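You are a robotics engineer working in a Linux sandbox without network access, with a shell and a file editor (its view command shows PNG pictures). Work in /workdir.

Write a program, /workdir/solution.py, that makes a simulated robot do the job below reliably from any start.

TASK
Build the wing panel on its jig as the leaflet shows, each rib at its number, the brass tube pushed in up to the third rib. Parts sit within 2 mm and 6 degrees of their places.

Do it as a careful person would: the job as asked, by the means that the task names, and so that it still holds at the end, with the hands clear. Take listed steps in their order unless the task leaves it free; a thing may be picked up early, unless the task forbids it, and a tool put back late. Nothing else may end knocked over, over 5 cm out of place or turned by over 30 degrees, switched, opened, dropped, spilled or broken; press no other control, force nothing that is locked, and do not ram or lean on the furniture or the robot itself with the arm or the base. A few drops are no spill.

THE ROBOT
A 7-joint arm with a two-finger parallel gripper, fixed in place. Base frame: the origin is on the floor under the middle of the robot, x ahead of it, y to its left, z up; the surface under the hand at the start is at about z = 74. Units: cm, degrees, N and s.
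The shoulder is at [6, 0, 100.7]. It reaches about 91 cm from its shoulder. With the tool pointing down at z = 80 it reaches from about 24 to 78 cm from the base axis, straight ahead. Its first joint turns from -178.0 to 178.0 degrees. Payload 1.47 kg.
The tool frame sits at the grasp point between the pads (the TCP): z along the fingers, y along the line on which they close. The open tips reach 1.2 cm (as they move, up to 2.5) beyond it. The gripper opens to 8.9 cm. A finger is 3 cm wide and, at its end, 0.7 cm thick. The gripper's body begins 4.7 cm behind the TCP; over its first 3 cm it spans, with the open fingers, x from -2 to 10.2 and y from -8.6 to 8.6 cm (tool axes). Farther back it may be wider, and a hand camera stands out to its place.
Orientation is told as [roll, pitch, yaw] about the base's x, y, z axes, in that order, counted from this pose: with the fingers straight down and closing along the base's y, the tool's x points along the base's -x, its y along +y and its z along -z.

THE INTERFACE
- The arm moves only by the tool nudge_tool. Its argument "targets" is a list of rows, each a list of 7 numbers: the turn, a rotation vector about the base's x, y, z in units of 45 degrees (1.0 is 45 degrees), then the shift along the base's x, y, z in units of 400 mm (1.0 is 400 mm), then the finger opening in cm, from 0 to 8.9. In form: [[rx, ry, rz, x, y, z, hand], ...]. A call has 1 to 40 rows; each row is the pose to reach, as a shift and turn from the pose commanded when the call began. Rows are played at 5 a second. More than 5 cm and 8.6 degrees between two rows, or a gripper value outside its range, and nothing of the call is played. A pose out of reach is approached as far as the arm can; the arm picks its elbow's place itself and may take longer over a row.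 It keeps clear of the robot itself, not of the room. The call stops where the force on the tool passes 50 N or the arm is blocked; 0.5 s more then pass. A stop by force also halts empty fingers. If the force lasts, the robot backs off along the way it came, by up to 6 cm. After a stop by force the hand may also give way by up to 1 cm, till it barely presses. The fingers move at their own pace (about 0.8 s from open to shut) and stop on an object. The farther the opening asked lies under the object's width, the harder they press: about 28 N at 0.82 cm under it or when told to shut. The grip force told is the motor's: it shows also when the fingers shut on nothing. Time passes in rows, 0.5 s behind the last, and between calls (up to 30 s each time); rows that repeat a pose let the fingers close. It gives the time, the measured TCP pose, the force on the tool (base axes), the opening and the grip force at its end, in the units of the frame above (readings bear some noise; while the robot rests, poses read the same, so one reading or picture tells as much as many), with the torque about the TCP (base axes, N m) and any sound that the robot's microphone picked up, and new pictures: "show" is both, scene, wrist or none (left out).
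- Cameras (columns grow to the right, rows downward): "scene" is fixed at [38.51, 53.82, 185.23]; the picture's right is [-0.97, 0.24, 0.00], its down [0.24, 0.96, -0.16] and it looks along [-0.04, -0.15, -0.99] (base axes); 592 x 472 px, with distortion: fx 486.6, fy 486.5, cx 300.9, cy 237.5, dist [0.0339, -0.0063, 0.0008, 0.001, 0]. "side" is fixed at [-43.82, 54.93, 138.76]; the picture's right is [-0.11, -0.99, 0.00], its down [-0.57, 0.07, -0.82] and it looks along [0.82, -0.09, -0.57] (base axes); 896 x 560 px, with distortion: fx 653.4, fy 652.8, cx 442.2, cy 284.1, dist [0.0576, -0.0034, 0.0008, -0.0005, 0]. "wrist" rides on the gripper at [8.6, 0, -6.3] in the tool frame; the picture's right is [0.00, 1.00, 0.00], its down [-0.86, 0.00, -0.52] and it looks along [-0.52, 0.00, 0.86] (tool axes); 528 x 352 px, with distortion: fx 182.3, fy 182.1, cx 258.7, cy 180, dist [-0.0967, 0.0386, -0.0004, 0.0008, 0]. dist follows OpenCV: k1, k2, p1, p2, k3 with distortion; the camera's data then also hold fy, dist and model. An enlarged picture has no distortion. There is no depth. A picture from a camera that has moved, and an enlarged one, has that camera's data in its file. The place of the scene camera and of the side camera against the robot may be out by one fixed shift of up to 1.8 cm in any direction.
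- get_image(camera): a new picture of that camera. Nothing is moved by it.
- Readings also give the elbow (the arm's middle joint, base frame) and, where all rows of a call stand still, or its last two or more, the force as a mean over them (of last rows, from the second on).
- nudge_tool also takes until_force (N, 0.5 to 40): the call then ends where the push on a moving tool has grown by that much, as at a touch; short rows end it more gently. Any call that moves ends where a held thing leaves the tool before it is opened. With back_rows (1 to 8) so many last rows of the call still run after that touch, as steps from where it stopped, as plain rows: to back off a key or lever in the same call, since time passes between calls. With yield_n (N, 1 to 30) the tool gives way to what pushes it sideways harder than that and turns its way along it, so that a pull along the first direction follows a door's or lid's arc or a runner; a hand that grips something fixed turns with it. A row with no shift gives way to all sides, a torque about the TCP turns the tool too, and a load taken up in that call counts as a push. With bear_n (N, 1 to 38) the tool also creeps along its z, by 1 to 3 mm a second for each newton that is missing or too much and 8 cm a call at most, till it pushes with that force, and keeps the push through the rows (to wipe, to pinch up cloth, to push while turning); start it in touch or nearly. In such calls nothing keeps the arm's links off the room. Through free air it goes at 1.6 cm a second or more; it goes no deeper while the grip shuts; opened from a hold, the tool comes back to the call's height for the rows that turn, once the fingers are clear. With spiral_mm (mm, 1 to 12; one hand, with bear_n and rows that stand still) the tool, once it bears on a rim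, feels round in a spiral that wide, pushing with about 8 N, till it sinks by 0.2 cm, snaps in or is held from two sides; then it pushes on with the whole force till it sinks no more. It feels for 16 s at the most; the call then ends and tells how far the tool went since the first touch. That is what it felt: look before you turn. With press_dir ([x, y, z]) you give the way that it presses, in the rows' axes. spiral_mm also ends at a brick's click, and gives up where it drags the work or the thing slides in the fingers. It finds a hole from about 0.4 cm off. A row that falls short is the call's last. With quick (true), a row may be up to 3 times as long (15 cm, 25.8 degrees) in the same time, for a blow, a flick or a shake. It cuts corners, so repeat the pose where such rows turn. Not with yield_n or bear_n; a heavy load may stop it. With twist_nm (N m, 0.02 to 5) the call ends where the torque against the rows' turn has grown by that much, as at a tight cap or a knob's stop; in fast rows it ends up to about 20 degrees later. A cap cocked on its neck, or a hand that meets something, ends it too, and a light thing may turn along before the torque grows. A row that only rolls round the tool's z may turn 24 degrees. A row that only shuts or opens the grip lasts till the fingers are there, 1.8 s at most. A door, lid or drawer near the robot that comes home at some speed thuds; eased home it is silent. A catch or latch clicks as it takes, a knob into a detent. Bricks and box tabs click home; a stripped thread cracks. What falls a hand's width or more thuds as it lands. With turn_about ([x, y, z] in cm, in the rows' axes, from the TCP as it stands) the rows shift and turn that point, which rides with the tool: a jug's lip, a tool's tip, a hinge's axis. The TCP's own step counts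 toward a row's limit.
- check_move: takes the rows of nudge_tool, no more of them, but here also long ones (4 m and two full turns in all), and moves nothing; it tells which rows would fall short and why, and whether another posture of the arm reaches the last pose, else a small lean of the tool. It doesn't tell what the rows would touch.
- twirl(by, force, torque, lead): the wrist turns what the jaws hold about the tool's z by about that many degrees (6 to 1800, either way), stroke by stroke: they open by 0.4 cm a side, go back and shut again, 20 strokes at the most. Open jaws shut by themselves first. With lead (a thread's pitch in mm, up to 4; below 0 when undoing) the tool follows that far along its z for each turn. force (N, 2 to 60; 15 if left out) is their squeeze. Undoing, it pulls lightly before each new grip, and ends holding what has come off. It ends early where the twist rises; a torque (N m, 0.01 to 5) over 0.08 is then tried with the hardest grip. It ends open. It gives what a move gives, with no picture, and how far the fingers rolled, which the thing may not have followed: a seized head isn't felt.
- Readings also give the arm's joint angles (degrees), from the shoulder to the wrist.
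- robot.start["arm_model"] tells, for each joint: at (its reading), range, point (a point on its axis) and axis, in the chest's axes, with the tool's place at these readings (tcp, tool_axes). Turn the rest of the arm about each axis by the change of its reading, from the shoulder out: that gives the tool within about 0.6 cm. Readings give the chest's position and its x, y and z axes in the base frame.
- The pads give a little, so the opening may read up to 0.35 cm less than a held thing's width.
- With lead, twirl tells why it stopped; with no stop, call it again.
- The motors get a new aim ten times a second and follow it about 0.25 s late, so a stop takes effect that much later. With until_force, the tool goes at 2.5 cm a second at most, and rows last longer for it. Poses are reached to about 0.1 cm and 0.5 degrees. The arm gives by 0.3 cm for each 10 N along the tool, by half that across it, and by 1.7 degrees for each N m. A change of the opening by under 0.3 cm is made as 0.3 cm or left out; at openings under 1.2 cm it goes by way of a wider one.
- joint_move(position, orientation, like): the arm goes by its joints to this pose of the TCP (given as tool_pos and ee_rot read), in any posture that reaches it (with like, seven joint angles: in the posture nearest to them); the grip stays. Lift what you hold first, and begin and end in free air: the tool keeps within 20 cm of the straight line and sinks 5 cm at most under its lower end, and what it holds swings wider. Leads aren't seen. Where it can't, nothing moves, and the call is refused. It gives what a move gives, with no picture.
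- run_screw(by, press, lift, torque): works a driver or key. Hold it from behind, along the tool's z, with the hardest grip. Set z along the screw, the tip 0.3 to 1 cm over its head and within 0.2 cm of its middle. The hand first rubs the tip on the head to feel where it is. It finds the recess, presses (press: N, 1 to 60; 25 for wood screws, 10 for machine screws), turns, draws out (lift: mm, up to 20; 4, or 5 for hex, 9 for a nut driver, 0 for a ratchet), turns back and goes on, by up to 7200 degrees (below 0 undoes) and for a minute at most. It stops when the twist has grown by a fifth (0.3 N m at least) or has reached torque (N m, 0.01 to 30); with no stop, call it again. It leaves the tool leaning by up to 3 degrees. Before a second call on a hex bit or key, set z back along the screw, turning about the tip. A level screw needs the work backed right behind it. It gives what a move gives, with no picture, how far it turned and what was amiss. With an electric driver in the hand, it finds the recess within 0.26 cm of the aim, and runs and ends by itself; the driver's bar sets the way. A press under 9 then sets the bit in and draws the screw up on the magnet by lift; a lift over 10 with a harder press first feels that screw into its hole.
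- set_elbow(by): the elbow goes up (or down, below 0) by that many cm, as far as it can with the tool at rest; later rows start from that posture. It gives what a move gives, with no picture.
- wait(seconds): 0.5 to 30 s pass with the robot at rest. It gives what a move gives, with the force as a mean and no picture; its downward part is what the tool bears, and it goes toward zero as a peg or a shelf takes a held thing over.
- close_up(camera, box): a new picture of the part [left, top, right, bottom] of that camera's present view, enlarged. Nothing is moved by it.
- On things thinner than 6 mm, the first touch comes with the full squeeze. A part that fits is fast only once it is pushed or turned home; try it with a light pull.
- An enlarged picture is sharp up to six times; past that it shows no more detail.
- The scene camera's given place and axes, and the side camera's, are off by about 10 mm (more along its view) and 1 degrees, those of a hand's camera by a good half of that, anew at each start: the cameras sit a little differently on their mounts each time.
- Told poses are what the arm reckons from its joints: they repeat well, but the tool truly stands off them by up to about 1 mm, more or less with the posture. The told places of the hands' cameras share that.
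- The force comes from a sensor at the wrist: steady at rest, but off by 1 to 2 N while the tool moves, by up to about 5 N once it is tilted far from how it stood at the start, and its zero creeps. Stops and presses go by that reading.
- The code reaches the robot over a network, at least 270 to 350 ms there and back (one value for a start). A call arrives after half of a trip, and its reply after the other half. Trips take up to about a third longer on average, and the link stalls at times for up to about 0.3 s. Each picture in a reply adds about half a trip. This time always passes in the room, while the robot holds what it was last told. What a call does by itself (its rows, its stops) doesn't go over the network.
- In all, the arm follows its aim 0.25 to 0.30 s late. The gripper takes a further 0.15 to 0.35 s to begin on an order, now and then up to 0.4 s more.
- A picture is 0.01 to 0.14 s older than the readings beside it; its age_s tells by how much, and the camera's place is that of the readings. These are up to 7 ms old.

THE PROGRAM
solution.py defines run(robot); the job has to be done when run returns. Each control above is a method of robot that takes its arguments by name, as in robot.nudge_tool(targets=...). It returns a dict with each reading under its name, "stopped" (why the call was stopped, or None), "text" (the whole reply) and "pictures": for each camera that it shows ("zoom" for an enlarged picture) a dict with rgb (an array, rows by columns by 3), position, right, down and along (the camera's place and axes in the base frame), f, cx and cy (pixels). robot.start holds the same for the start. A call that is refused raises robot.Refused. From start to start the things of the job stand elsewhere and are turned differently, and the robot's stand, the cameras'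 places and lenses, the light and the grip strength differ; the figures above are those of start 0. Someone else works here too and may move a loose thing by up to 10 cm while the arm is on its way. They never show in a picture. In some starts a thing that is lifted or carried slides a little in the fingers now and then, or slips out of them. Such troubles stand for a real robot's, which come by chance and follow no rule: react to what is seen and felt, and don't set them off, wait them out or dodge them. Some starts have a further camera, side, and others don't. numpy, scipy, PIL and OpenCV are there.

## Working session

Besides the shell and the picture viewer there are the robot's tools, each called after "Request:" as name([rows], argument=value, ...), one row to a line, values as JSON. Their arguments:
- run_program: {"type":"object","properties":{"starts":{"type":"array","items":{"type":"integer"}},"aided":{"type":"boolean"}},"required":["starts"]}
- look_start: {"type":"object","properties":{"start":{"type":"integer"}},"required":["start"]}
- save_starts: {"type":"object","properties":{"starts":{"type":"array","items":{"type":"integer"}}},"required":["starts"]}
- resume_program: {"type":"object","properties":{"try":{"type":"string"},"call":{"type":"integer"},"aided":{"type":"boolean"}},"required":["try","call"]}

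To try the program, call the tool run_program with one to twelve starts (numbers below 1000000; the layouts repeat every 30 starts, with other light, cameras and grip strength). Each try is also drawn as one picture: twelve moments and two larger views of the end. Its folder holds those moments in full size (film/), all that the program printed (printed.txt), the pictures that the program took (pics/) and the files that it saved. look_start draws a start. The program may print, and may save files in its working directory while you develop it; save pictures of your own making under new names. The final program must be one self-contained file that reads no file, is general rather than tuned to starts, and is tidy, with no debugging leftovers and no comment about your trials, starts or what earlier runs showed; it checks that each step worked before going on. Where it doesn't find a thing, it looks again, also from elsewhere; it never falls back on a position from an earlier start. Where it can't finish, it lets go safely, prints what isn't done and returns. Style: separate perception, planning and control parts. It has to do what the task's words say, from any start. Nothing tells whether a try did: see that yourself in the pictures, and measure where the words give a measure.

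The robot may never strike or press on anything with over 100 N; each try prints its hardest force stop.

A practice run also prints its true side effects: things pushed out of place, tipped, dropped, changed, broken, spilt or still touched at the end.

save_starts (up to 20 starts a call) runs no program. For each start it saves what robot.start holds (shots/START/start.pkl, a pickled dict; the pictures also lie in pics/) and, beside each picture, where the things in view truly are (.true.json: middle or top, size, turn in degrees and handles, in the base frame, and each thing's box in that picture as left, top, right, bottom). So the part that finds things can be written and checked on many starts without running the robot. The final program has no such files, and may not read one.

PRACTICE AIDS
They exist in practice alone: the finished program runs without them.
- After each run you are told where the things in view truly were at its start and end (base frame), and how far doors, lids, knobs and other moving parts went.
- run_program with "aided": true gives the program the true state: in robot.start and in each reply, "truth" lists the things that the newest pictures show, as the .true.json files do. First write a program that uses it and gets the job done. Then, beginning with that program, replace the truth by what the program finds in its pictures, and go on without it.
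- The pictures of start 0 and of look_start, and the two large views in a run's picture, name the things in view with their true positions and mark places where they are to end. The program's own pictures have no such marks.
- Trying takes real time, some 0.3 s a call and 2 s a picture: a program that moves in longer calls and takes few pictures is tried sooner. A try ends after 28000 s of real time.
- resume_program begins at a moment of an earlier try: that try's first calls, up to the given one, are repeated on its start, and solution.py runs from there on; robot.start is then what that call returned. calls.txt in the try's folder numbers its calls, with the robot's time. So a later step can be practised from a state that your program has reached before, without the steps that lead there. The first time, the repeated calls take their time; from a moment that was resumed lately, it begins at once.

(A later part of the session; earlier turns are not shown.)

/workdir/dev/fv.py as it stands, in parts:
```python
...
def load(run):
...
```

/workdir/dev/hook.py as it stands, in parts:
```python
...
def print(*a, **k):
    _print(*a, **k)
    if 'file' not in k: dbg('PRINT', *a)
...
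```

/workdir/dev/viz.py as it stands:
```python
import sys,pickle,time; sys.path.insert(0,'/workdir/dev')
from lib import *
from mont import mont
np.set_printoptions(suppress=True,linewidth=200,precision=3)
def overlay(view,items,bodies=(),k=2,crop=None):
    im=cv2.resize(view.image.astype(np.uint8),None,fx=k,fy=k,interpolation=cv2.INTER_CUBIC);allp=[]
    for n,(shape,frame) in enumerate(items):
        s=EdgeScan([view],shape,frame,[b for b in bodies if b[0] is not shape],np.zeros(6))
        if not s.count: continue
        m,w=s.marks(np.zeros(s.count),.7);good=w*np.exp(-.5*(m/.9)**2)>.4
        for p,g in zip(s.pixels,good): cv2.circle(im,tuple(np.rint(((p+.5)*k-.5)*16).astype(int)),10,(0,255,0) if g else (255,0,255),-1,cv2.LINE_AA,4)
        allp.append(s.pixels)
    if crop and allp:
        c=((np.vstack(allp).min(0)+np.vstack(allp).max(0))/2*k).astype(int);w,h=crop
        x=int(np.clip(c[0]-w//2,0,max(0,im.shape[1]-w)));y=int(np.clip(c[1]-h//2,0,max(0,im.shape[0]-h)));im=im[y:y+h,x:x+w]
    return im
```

```bash
cd /workdir && grep -n "learn_hold rib W[25]" runs/014_start1/debug.txt; cat dev/fv.py; n=$(grep "learn_hold rib W5" runs/014_start1/debug.txt | head -1 | sed 's/.*fit#\([0-9]*\).*/\1/'); python3 dev/fv.py 014_start1 $n $((n+2))
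```

```text
69:[150]   fit#32 learn_hold rib W2 d [ 0.11 -0.    0.    0.    0.04 -0.07] m 0.67 173
145:[296]   fit#73 learn_hold rib W5 d [ 0.11 -0.    0.    0.    0.03 -0.09] m 0.66 151
# usage: fv.py RUN fit# [fit# ...]   -> v/m.png
import sys; sys.path.insert(0,'/workdir/dev')
from viz import *
import lib,os
PARTS=make_parts()
def shp(n):
    if hasattr(lib,n): return getattr(lib,n)
    return next(p.shape for p in PARTS if p.name==n)
def load(run):
    import glob
    d=glob.glob(f'/workdir/runs/{run}*')[0]
    F=pickle.load(open(d+'/fits.pkl','rb'))
    def V(x):
        v=View.__new__(View); v.__dict__.update(x); p=f"{d}/views/{x['vid']}"; v.image=(cv2.imread(p+'.png') if os.path.exists(p+'.png') else np.load(p+'.npy')).astype(np.float32)
        v.screens=[(shp(s),f) for s,f in x['screens']]; return v
    def get(k):
        f=dict(F[k]); f['views']=[V(x) for x in f['views']]; f['bodies']=[(shp(s),x) for s,x in f['bodies'] if s!='?']
        if 'shape' in f: f['name']=f['shape']; f['shape']=shp(f['shape'])
        return f
    return get
if __name__=='__main__':
    import os
    get=load(sys.argv[1]); ims=[]; k=float(os.environ.get('K',1.5)); crop=eval(os.environ.get('CROP','None'))
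    for n in sys.argv[2:]:
        f=get(int(n))
        for v in f['views']:
            if 'shape' in f and not os.environ.get('RAW'): ims.append(overlay(v,[(f['shape'],f['pose'])],f['bodies'],k,crop))
            else: ims.append(cv2.resize(v.image.astype(np.uint8),None,fx=k,fy=k,interpolation=cv2.INTER_CUBIC))
    mont(ims,'/workdir/v/m.png',int(os.environ.get('COLS',2)))
```

```bash
cd /workdir && for s in 9 3; do sed -n '/MOVE servo mount seat/,/MOVE servo seat/p' runs/014_start$s/debug.txt | cut -c1-160 | grep -v "fit#.*follow" | head -32; echo; done; sed -n '/== servo mount/,/MOVE servo mount seat/p' runs/014_start9/debug.txt | cut -c1-160
```

```text
[401] MOVE servo mount seat from [ 52.5   5.5  -0.9   0.    0.5 -14.6] grip [-0.  -0.   2.5] hd 165 tilt [0. 1. 0.] op 3.3
[404]   fit#120 fit_widening servo mount d [ 0.    0.   -0.01 -0.09 -0.3   0.14] m 0.86 278
[404]   TRUTH sighted servo mount [-0.12 -0.02 -0.07] tilt 0 yaw 75.0 ft [74.0, 75.1] at [52.4  5.5 -0.9]
[413]   fit#121 learn_hold servo mount d [ 0.   -0.02  0.   -0.02 -0.    0.1 ] m 0.37 313
[413]   fit#122 learn_hold ? d [-0.17  0.    0.03  0.   -0.03  0.  ] m 0.6 305
[413]   TRUTH gripped servo mount [0.03 0.01 0.01] tilt 0 yaw 76.0 ft [74.0, 75.1] at [52.4  5.6 -0.8]
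[417]   fit#123 jig_offset JIG d [ 0.01 -0.02  0.01  0.    0.   -0.04] m 0.86 499
[418]   TRUTH in hand servo mount [ 0.05  0.07 -0.02] tilt 0 yaw 90.0 ft [82.2, 83.3] at [0.  5.5 7.3]
[422]   move TOUCH at [0.18 5.47 7.73] togo [ 0.03 -0.07 -2.7 ] f [ 0.1 -0.6  1.9] w 2.02
[424]   TRUTH in hand servo mount [ 0.15  0.15 -0.05] tilt 1 yaw 90.0 ft [80.6, 81.7] at [0.1 5.4 5.7]
[428]   move TOUCH at [0.19 5.29 6.85] togo [ 0.02 -0.03 -1.82] f [ 0.1 -0.2  1.5] w 2.02
[430]   TRUTH in hand servo mount [ 0.1   0.08 -0.05] tilt 1 yaw 90.0 ft [80.7, 81.8] at [0.1 5.3 5.8]
[434]   move TOUCH at [0.23 5.6  7.71] togo [-0.02 -0.06 -2.69] f [-0.3 -0.4  2. ] w 2.02
[436]   TRUTH in hand servo mount [ 0.15  0.04 -0.06] tilt 0 yaw 90.0 ft [80.6, 81.7] at [0.1 5.5 5.7]
[440]   move TOUCH at [0.32 5.37 6.87] togo [ 0.03  0.03 -1.85] f [ 0.1 -0.3  1.7] w 2.02
[442]   TRUTH in hand servo mount [ 0.14  0.05 -0.01] tilt 1 yaw 90.0 ft [80.6, 81.8] at [0.3 5.4 5.8]
[446]   move TOUCH at [0.03 5.36 6.08] togo [ 0.04  0.04 -1.06] f [ 0.1 -0.3  1.7] w 2.02
[451]   fit#134 jig_offset JIG d [ 0.03 -0.02  0.02 -0.    0.02  0.02] m 0.79 612
[454]   fit#135 jig_offset JIG d [-0.02 -0.03  0.   -0.   -0.   -0.05] m 0.82 650
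[454]   fit#136 fit_widening servo mount d [-0.   -0.08  0.05  0.03  0.07 -0.03] m 0.64 614
[454]   fit#137 fit_widening servo mount d [-0.   -0.08  0.05  0.03  0.07 -0.03] m 0.64 614
[454]   TRUTH inspected OK servo mount [-0.08  0.09 -0.06] tilt 0 yaw 90.0 ft [78.5, 79.6] at [-0.1  5.4  3.6]
[454] == servo clock 867.9
[456]   fit#138 blobs [12.2  2.1  2.3] L3.7 A1.6 b0.0; [16.6  2.4  2.3] L4.2 A1.6 b0.0;
[458]   fit#139 blobs [ 44.3 -10.2   0.7] L5.6 A6.5 b0.4;
[462]   fit#140 best servo [ 43.98  -9.01   1.47   0.39  -0.1  122.77] m 0.65 950 t 5.3
[463]   !! would fall short: row 14, 15, 16, 17, 18, 19, 20, 21, 22, 23 (row 14: joint 7 at its end (1 is at the shoulder); short by 0.0 cm and 64.0 degrees; an
[464] MOVE servo seat from [ 44.   -9.    1.5   0.4  -0.1 122.8] grip [0.  0.  2.8] hd 123 tilt [0. 0. 0.] op 2.5

[352] MOVE servo mount seat from [ 33.3  13.7   0.6   0.7  -0.1 -89. ] grip [-0.  -0.   2.5] hd 91 tilt [ 0. -1.  0.] op 3.3
[355]   fit#100 fit_widening servo mount d [ 0.03  0.06  0.02  1.23  0.22 -0.04] m 0.77 303
[355]   TRUTH sighted servo mount [ 0.11 -0.16 -0.1 ] tilt 0 yaw 46.0 ft [75.5, 76.6] at [33.2 13.6  0.5]
[362]   fit#101 learn_hold servo mount d [-0.    0.02  0.   -0.   -0.   -0.13] m 0.33 305
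[362]   fit#102 learn_hold ? d [ 0.17  0.    0.01  0.   -0.01 -0.  ] m 0.47 305
[362]   TRUTH gripped servo mount [ 0.01 -0.05 -0.02] tilt 1 yaw 46.0 ft [75.5, 76.6] at [33.4 13.5  0.6]
[366]   fit#103 jig_offset JIG d [ 0.04 -0.01 -0.    0.    0.   -0.07] m 0.8 508
[367]   TRUTH in hand servo mount [-0.16 -0.07  0.1 ] tilt 0 yaw 135.0 ft [82.1, 83.2] at [0.  5.3 7.1]
[370]   move TOUCH at [-0.28  5.42  7.96] togo [ 0.03 -0.05 -2.52] f [0.1 0.4 0.8] w 2.0
[372]   TRUTH in hand servo mount [-0.18 -0.11  0.17] tilt 0 yaw 136.0 ft [80.8, 81.9] at [-0.1  5.2  5.9]
[376]   move TOUCH at [-0.27  5.29  6.49] togo [ 0.01 -0.05 -1.05] f [0.1 0.6 0.7] w 2.0
[381]   fit#108 jig_offset JIG d [ 0.1  -0.   -0.02 -0.   -0.01  0.01] m 0.74 596
[384]   fit#109 jig_offset JIG d [ 0.01 -0.03  0.   -0.   -0.01 -0.08] m 0.74 653
[384]   fit#110 fit_widening servo mount d [-0.03 -0.09 -0.02 -0.02 -0.1   0.01] m 0.61 604
[384]   fit#111 fit_widening servo mount d [-0.03 -0.09 -0.02 -0.02 -0.1   0.01] m 0.61 604
[384]   TRUTH inspected OK servo mount [-0.03 -0.09 -0.05] tilt 0 yaw 135.0 ft [78.5, 79.6] at [-0.1  5.2  3.5]
[384] == servo clock 620.9
[385] MOVE servo seat from [ 40.1 -10.3   1.4   0.2   0.3 -25.4] grip [-0.  -0.   2.8] hd 155 tilt [0. 0. 0.] op 2.5

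[338] == servo mount clock 567.5
[339] MOVE servo mount to [ 33.  -10.    1.   69.3  69.3  69.3] from [ 14.6 -16.2   1.1  80.7   0.8  -1.1] grip [-0.   1.8  1.2] hd 90 tilt [-9.  1.  0.] op 5.8
[342]   fit#90 fit_widening servo mount d [-0.16 -0.01 -0.01 -2.31 -0.14  0.68] m 0.34 171
[342]   fit#91 fit_widening servo mount d [ 0.01  0.46 -0.22 -2.36 -0.59 -0.43] m 0.3 216
[342]   TRUTH sighted (lost) servo mount [52.42  0.1  -4.51] tilt 0 yaw 75.0 ft [74.0, 75.1] at [52.4  5.5 -0.9]
[342] PRINT servo mount: it is no longer where it was
[344]   fit#92 blobs [3.1 1.5 2.3] L2.2 A1.6 b0.0; [7.6 2.3 2.3] L3.9 A1.7 b0.0; [12.4  2.5  2.3] L4.3 A2.1 b0.0; [16.9  2.9  2.3] L5.1 A1.8 b0.0;
[348]   fit#93 best servo mount [13.9   3.26  2.8  65.45 -0.5   0.83] m 0.48 373 t 2.2
[348]   fit#94 best servo mount [12.77  4.06  2.21 63.45  1.45 -1.28] m 0.45 398 t 5.5
[352]   fit#95 best servo mount [15.46  1.06  2.6  72.23 70.45 70.32] m 0.52 358 t 2.2
[352]   fit#96 best servo mount [18.35  2.7   2.19 -7.11 -8.87 89.98] m 0.42 420 t 5.4
[356]   fit#97 best servo mount [ 7.08  1.11  2.24  3.35 -2.97 91.  ] m 0.33 350 t 2.4
[356]   fit#98 best servo mount [ 7.07  1.01  2.45 62.81 54.17 82.8 ] m 0.44 296 t 5.7
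[358]   fit#99 blobs [3.  1.5 2.3] L2.5 A1.3 b0.0; [7.5 2.6 2.3] L4.8 A1.9 b0.0;
[362]   fit#100 best servo mount [ 7.11  0.95  2.43 61.97 63.6  72.04] m 0.43 294 t 2.1
[362]   fit#101 best servo mount [ 6.94  0.88  2.69 56.26 55.06 77.67] m 0.44 346 t 5.6
[366]   fit#102 best servo mount [ 3.25  2.69  2.15  0.08 -0.26  0.12] m 0.3 405 t 2.4
[366]   fit#103 best servo mount [ 4.44  3.21  2.81 67.83  0.65 -0.76] m 0.5 397 t 4.9
[368]   fit#104 blobs [7.5 2.1 2.3] L4.2 A2.0 b0.0; [12.1  2.4  2.3] L4.3 A2.0 b0.0; [16.5  2.7  2.3] L4.8 A2.0 b0.0;
[372]   fit#105 best servo mount [11.12  1.06  3.22 65.7  69.67 68.16] m 0.43 409 t 2.0
[372]   fit#106 best servo mount [11.62  0.86  2.8  63.21 62.42 73.32] m 0.4 361 t 4.7
[376]   fit#107 best servo mount [15.45  1.09  2.58 70.93 69.76 70.56] m 0.51 379 t 2.3
[376]   fit#108 best servo mount [16.15  0.91  2.42 57.96 61.42 70.82] m 0.35 284 t 5.4
[380]   fit#109 best servo mount [ 6.43  1.11  2.57 74.82 67.71 74.5 ] m 0.51 438 t 2.1
[380]   fit#110 best servo mount [ 6.81  0.47  3.58 76.49 53.85 93.44] m 0.27 526 t 5.2
[382]   fit#111 blobs [12.3  1.5  2.3] L2.2 A2.1 b0.0; [16.5  2.7  2.3] L4.8 A2.1 b0.0;
[386]   fit#112 best servo mount [11.71  0.99  2.46 68.48 67.   73.13] m 0.34 404 t 2.3
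[386]   fit#113 best servo mount [11.36  1.76  2.63 53.85 43.3  86.01] m 0.29 267 t 5.4
[390]   fit#114 best servo mount [15.45  1.05  2.54 70.97 69.91 70.63] m 0.51 357 t 2.6
[390]   fit#115 best servo mount [16.2   0.94  2.54 60.74 66.71 69.12] m 0.42 304 t 6.1
[392]   fit#116 blobs
[394]   fit#117 blobs
[396]   fit#118 blobs [ 44.2 -10.    0.7] L5.2 A6.1 b0.4; [52.6  5.5 -0.8] L2.3 A2.7 b0.0;
[400]   fit#119 best servo mount [ 52.54   5.5   -0.86   0.79  -0.   165.41] m 0.82 675 t 3.6
[401] MOVE servo mount seat from [ 52.5   5.5  -0.9   0.    0.5 -14.6] grip [-0.  -0.   2.5] hd 165 tilt [0. 1. 0.] op 3.3
```

```bash
cd /workdir && RAW=1 K=1.3 COLS=2 python3 dev/fv.py 014_start8 28 29 33 && cp v/m.png v/a.png && RAW=1 K=1.3 COLS=2 python3 dev/fv.py 014_start9 92 93 118
```

```text
(no output)
```

View /workdir/v/a.png

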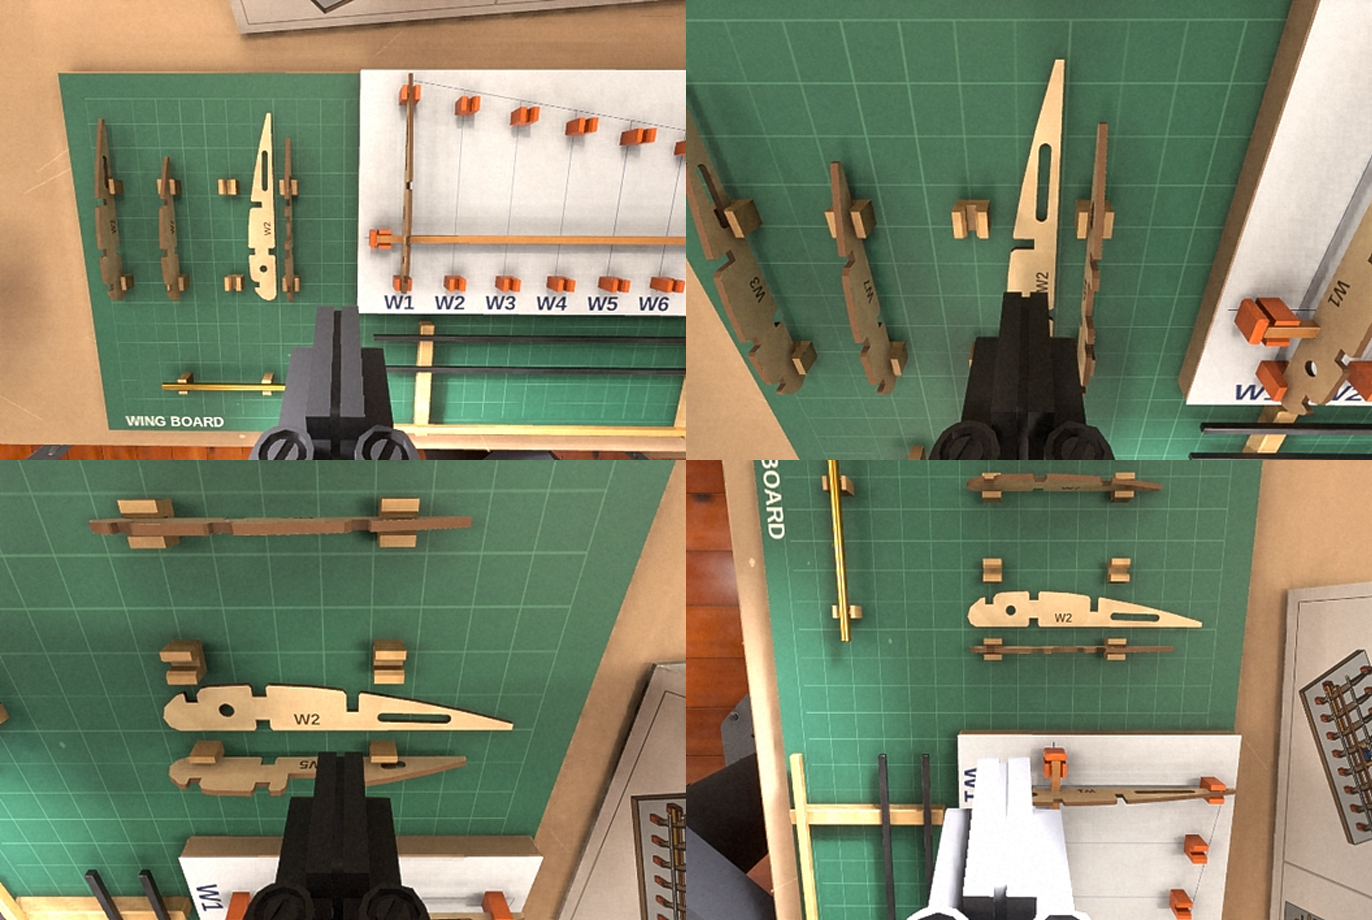

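View /workdir/v/m.png

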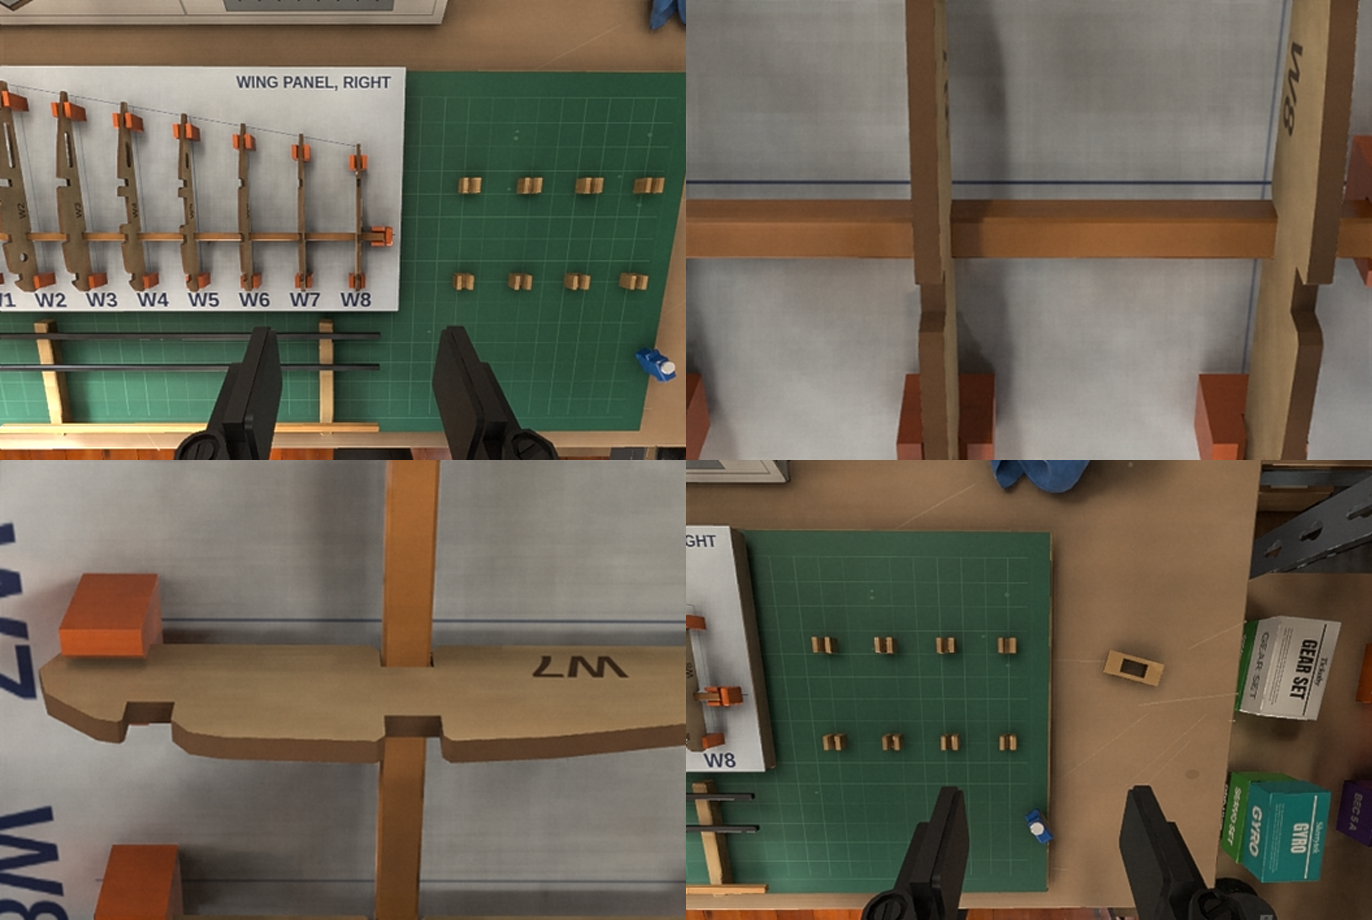

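```bash
cd /workdir && python3 - <<'E'
import pickle,glob,numpy as np
np.set_printoptions(suppress=True,linewidth=200,precision=0)
for s in (9,3):
    print(s)
    for t in ['cal']+[str(k) for k in range(0,15,2)]+['end']:
        try: d=pickle.load(open(f'runs/014_start{s}/cp_{t}.pkl','rb'))
        except Exception as e: continue
        l=d['last']; print(' ',t,d['n'],np.array(l['joint angles']),np.array(l['elbow']),np.array(l['tool_pos']))
st=pickle.load(open('shots/9/start.pkl','rb')); print(st['arm_model']['range'], st['joint angles'])
E
grep -h '!!' runs/014_start*/debug.txt | grep -v "fall short" | cut -c1-200; grep -h 'fall short' runs/014_start*/debug.txt | sed 's/.*(row [0-9]*: //' | cut -c1-40 | sort | uniq -c
```

```text
9
  cal 19 [ -0.  26.  25. 115. -16.  42.  35.] [ 23.   2. 125.] [54. 21. 80.]
  0 42 [-136.   32.  110.  132.  -31.   44.   -8.] [ -1. -13. 126.] [ 48. -22.  97.]
  2 111 [-118.  -46.  131.   80.   48.   79.   51.] [ 21.  19. 119.] [57. 34. 88.]
  4 175 [-117.  -40.  125.   93.   46.   77.   41.] [ 19.  17. 121.] [56. 25. 88.]
  6 239 [-116.  -38.  116.  102.   46.   78.   31.] [ 19.  16. 122.] [55. 16. 88.]
  8 305 [-118.  -38.  110.  107.   45.   78.   20.] [ 20.  15. 123.] [55.  7. 88.]
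  10 454 [-106.  -56.   98.  100.   63.   92.   24.] [ 18.  22. 116.] [55. 19. 88.]
  12 529 [-31.  39.  52.  91. -26.  80.  26.] [ 26.  -7. 121.] [58.  8. 88.]
  14 599 [ 34.  22. -29. 103.  13.  73.   0.] [ 20.   6. 126.] [54.  8. 89.]
  end 785 [105. -64. -62. 130. -53.  92.  62.] [ 17. -23. 116.] [42. 11. 97.]
3
  cal 18 [ 60.  30.  -6. 106.   4.  44.   7.] [ 16.  16. 123.] [38. 46. 80.]
  0 43 [ -15.   14.   24.  123.   -8.   45. -120.] [ 18.  -1. 128.] [54.  7. 85.]
  2 112 [ 30.  55.  56.  70. -29.  78.  80.] [ 26.  16. 115.] [31. 58. 88.]
  4 182 [ 21.  46.  50.  81. -21.  74.  70.] [ 27.  12. 119.] [36. 51. 88.]
  6 246 [ 12.  42.  48.  86. -18.  74.  60.] [ 27.   8. 120.] [42. 44. 88.]
  8 318 [  6.  39.  43.  86. -16.  75.  50.] [ 27.   6. 121.] [48. 37. 88.]
  10 384 [ 18.  38.  40.  88. -12.  71.  59.] [ 25.  10. 121.] [40. 45. 88.]
  12 444 [ 14.  56.  55.  64. -39.  94.  18.] [ 30.  10. 115.] [50. 41. 88.]
  14 516 [  3.  49.  60.  81. -37.  89.  21.] [ 29.   6. 118.] [47. 38. 89.]
  end 862 [-17.  17.  36. 102. -31.  55.  68.] [ 19.  -1. 128.] [64. 10. 97.]
[[-175.0, 175.0], [-116.0, 118.0], [-175.0, 175.0], [-3.0, 181.0], [-175.0, 175.0], [-95.0, 178.0], [-175.0, 175.0]] [-34.1, 1.2, -2.9, 106.0, 0.1, 72.8, 143.0]
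[128]   !! stopped in row 6: the held thing left the tool; the commanded pose is now the measured one
[760]   !! out of reach, approached as far as the arm can: row 8 (row 8: joint 1 at its end (1 is at the shoulder); short by 1.3 cm and 2.0 degrees)
      9 joint 7 at its end (1 is at the shoulder
```

```bash
cd /workdir && ls && wc -l src/* dev/* && cat build.sh
```

```text
build.sh
dev
pics
runs
shots
solution.py
src
start0
tr.py
v
    30 src/00_head.py
   212 src/10_geometry.py
   181 src/20_kit.py
   227 src/30_track.py
   224 src/35_find.py
   337 src/50_plan.py
   173 src/60_control.py
   159 src/70_scout.py
   227 src/80_job.py
    26 dev/aid.py
    29 dev/an.py
    46 dev/ba0.py
    82 dev/base.py
    26 dev/bench.py
    20 dev/e1.py
     3 dev/full.py
    29 dev/fv.py
     2 dev/he0.npy
   106 dev/hook.py
  1770 dev/lib.py
  1673 dev/lib_old.py
    12 dev/mont.py
    30 dev/plan_test.py
     2 dev/sh.sh
    21 dev/stat.py
    20 dev/t1.py
    24 dev/t2.py
    18 dev/t3.py
    11 dev/t4.py
    23 dev/t5.py
     9 dev/t6.py
    26 dev/t7.py
    19 dev/t8.py
    13 dev/t9.py
    16 dev/viz.py
  5826 total
#!/bin/bash
cd /workdir; cat src/*.py > dev/lib.py; cat dev/lib.py "$@" > solution.py
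```

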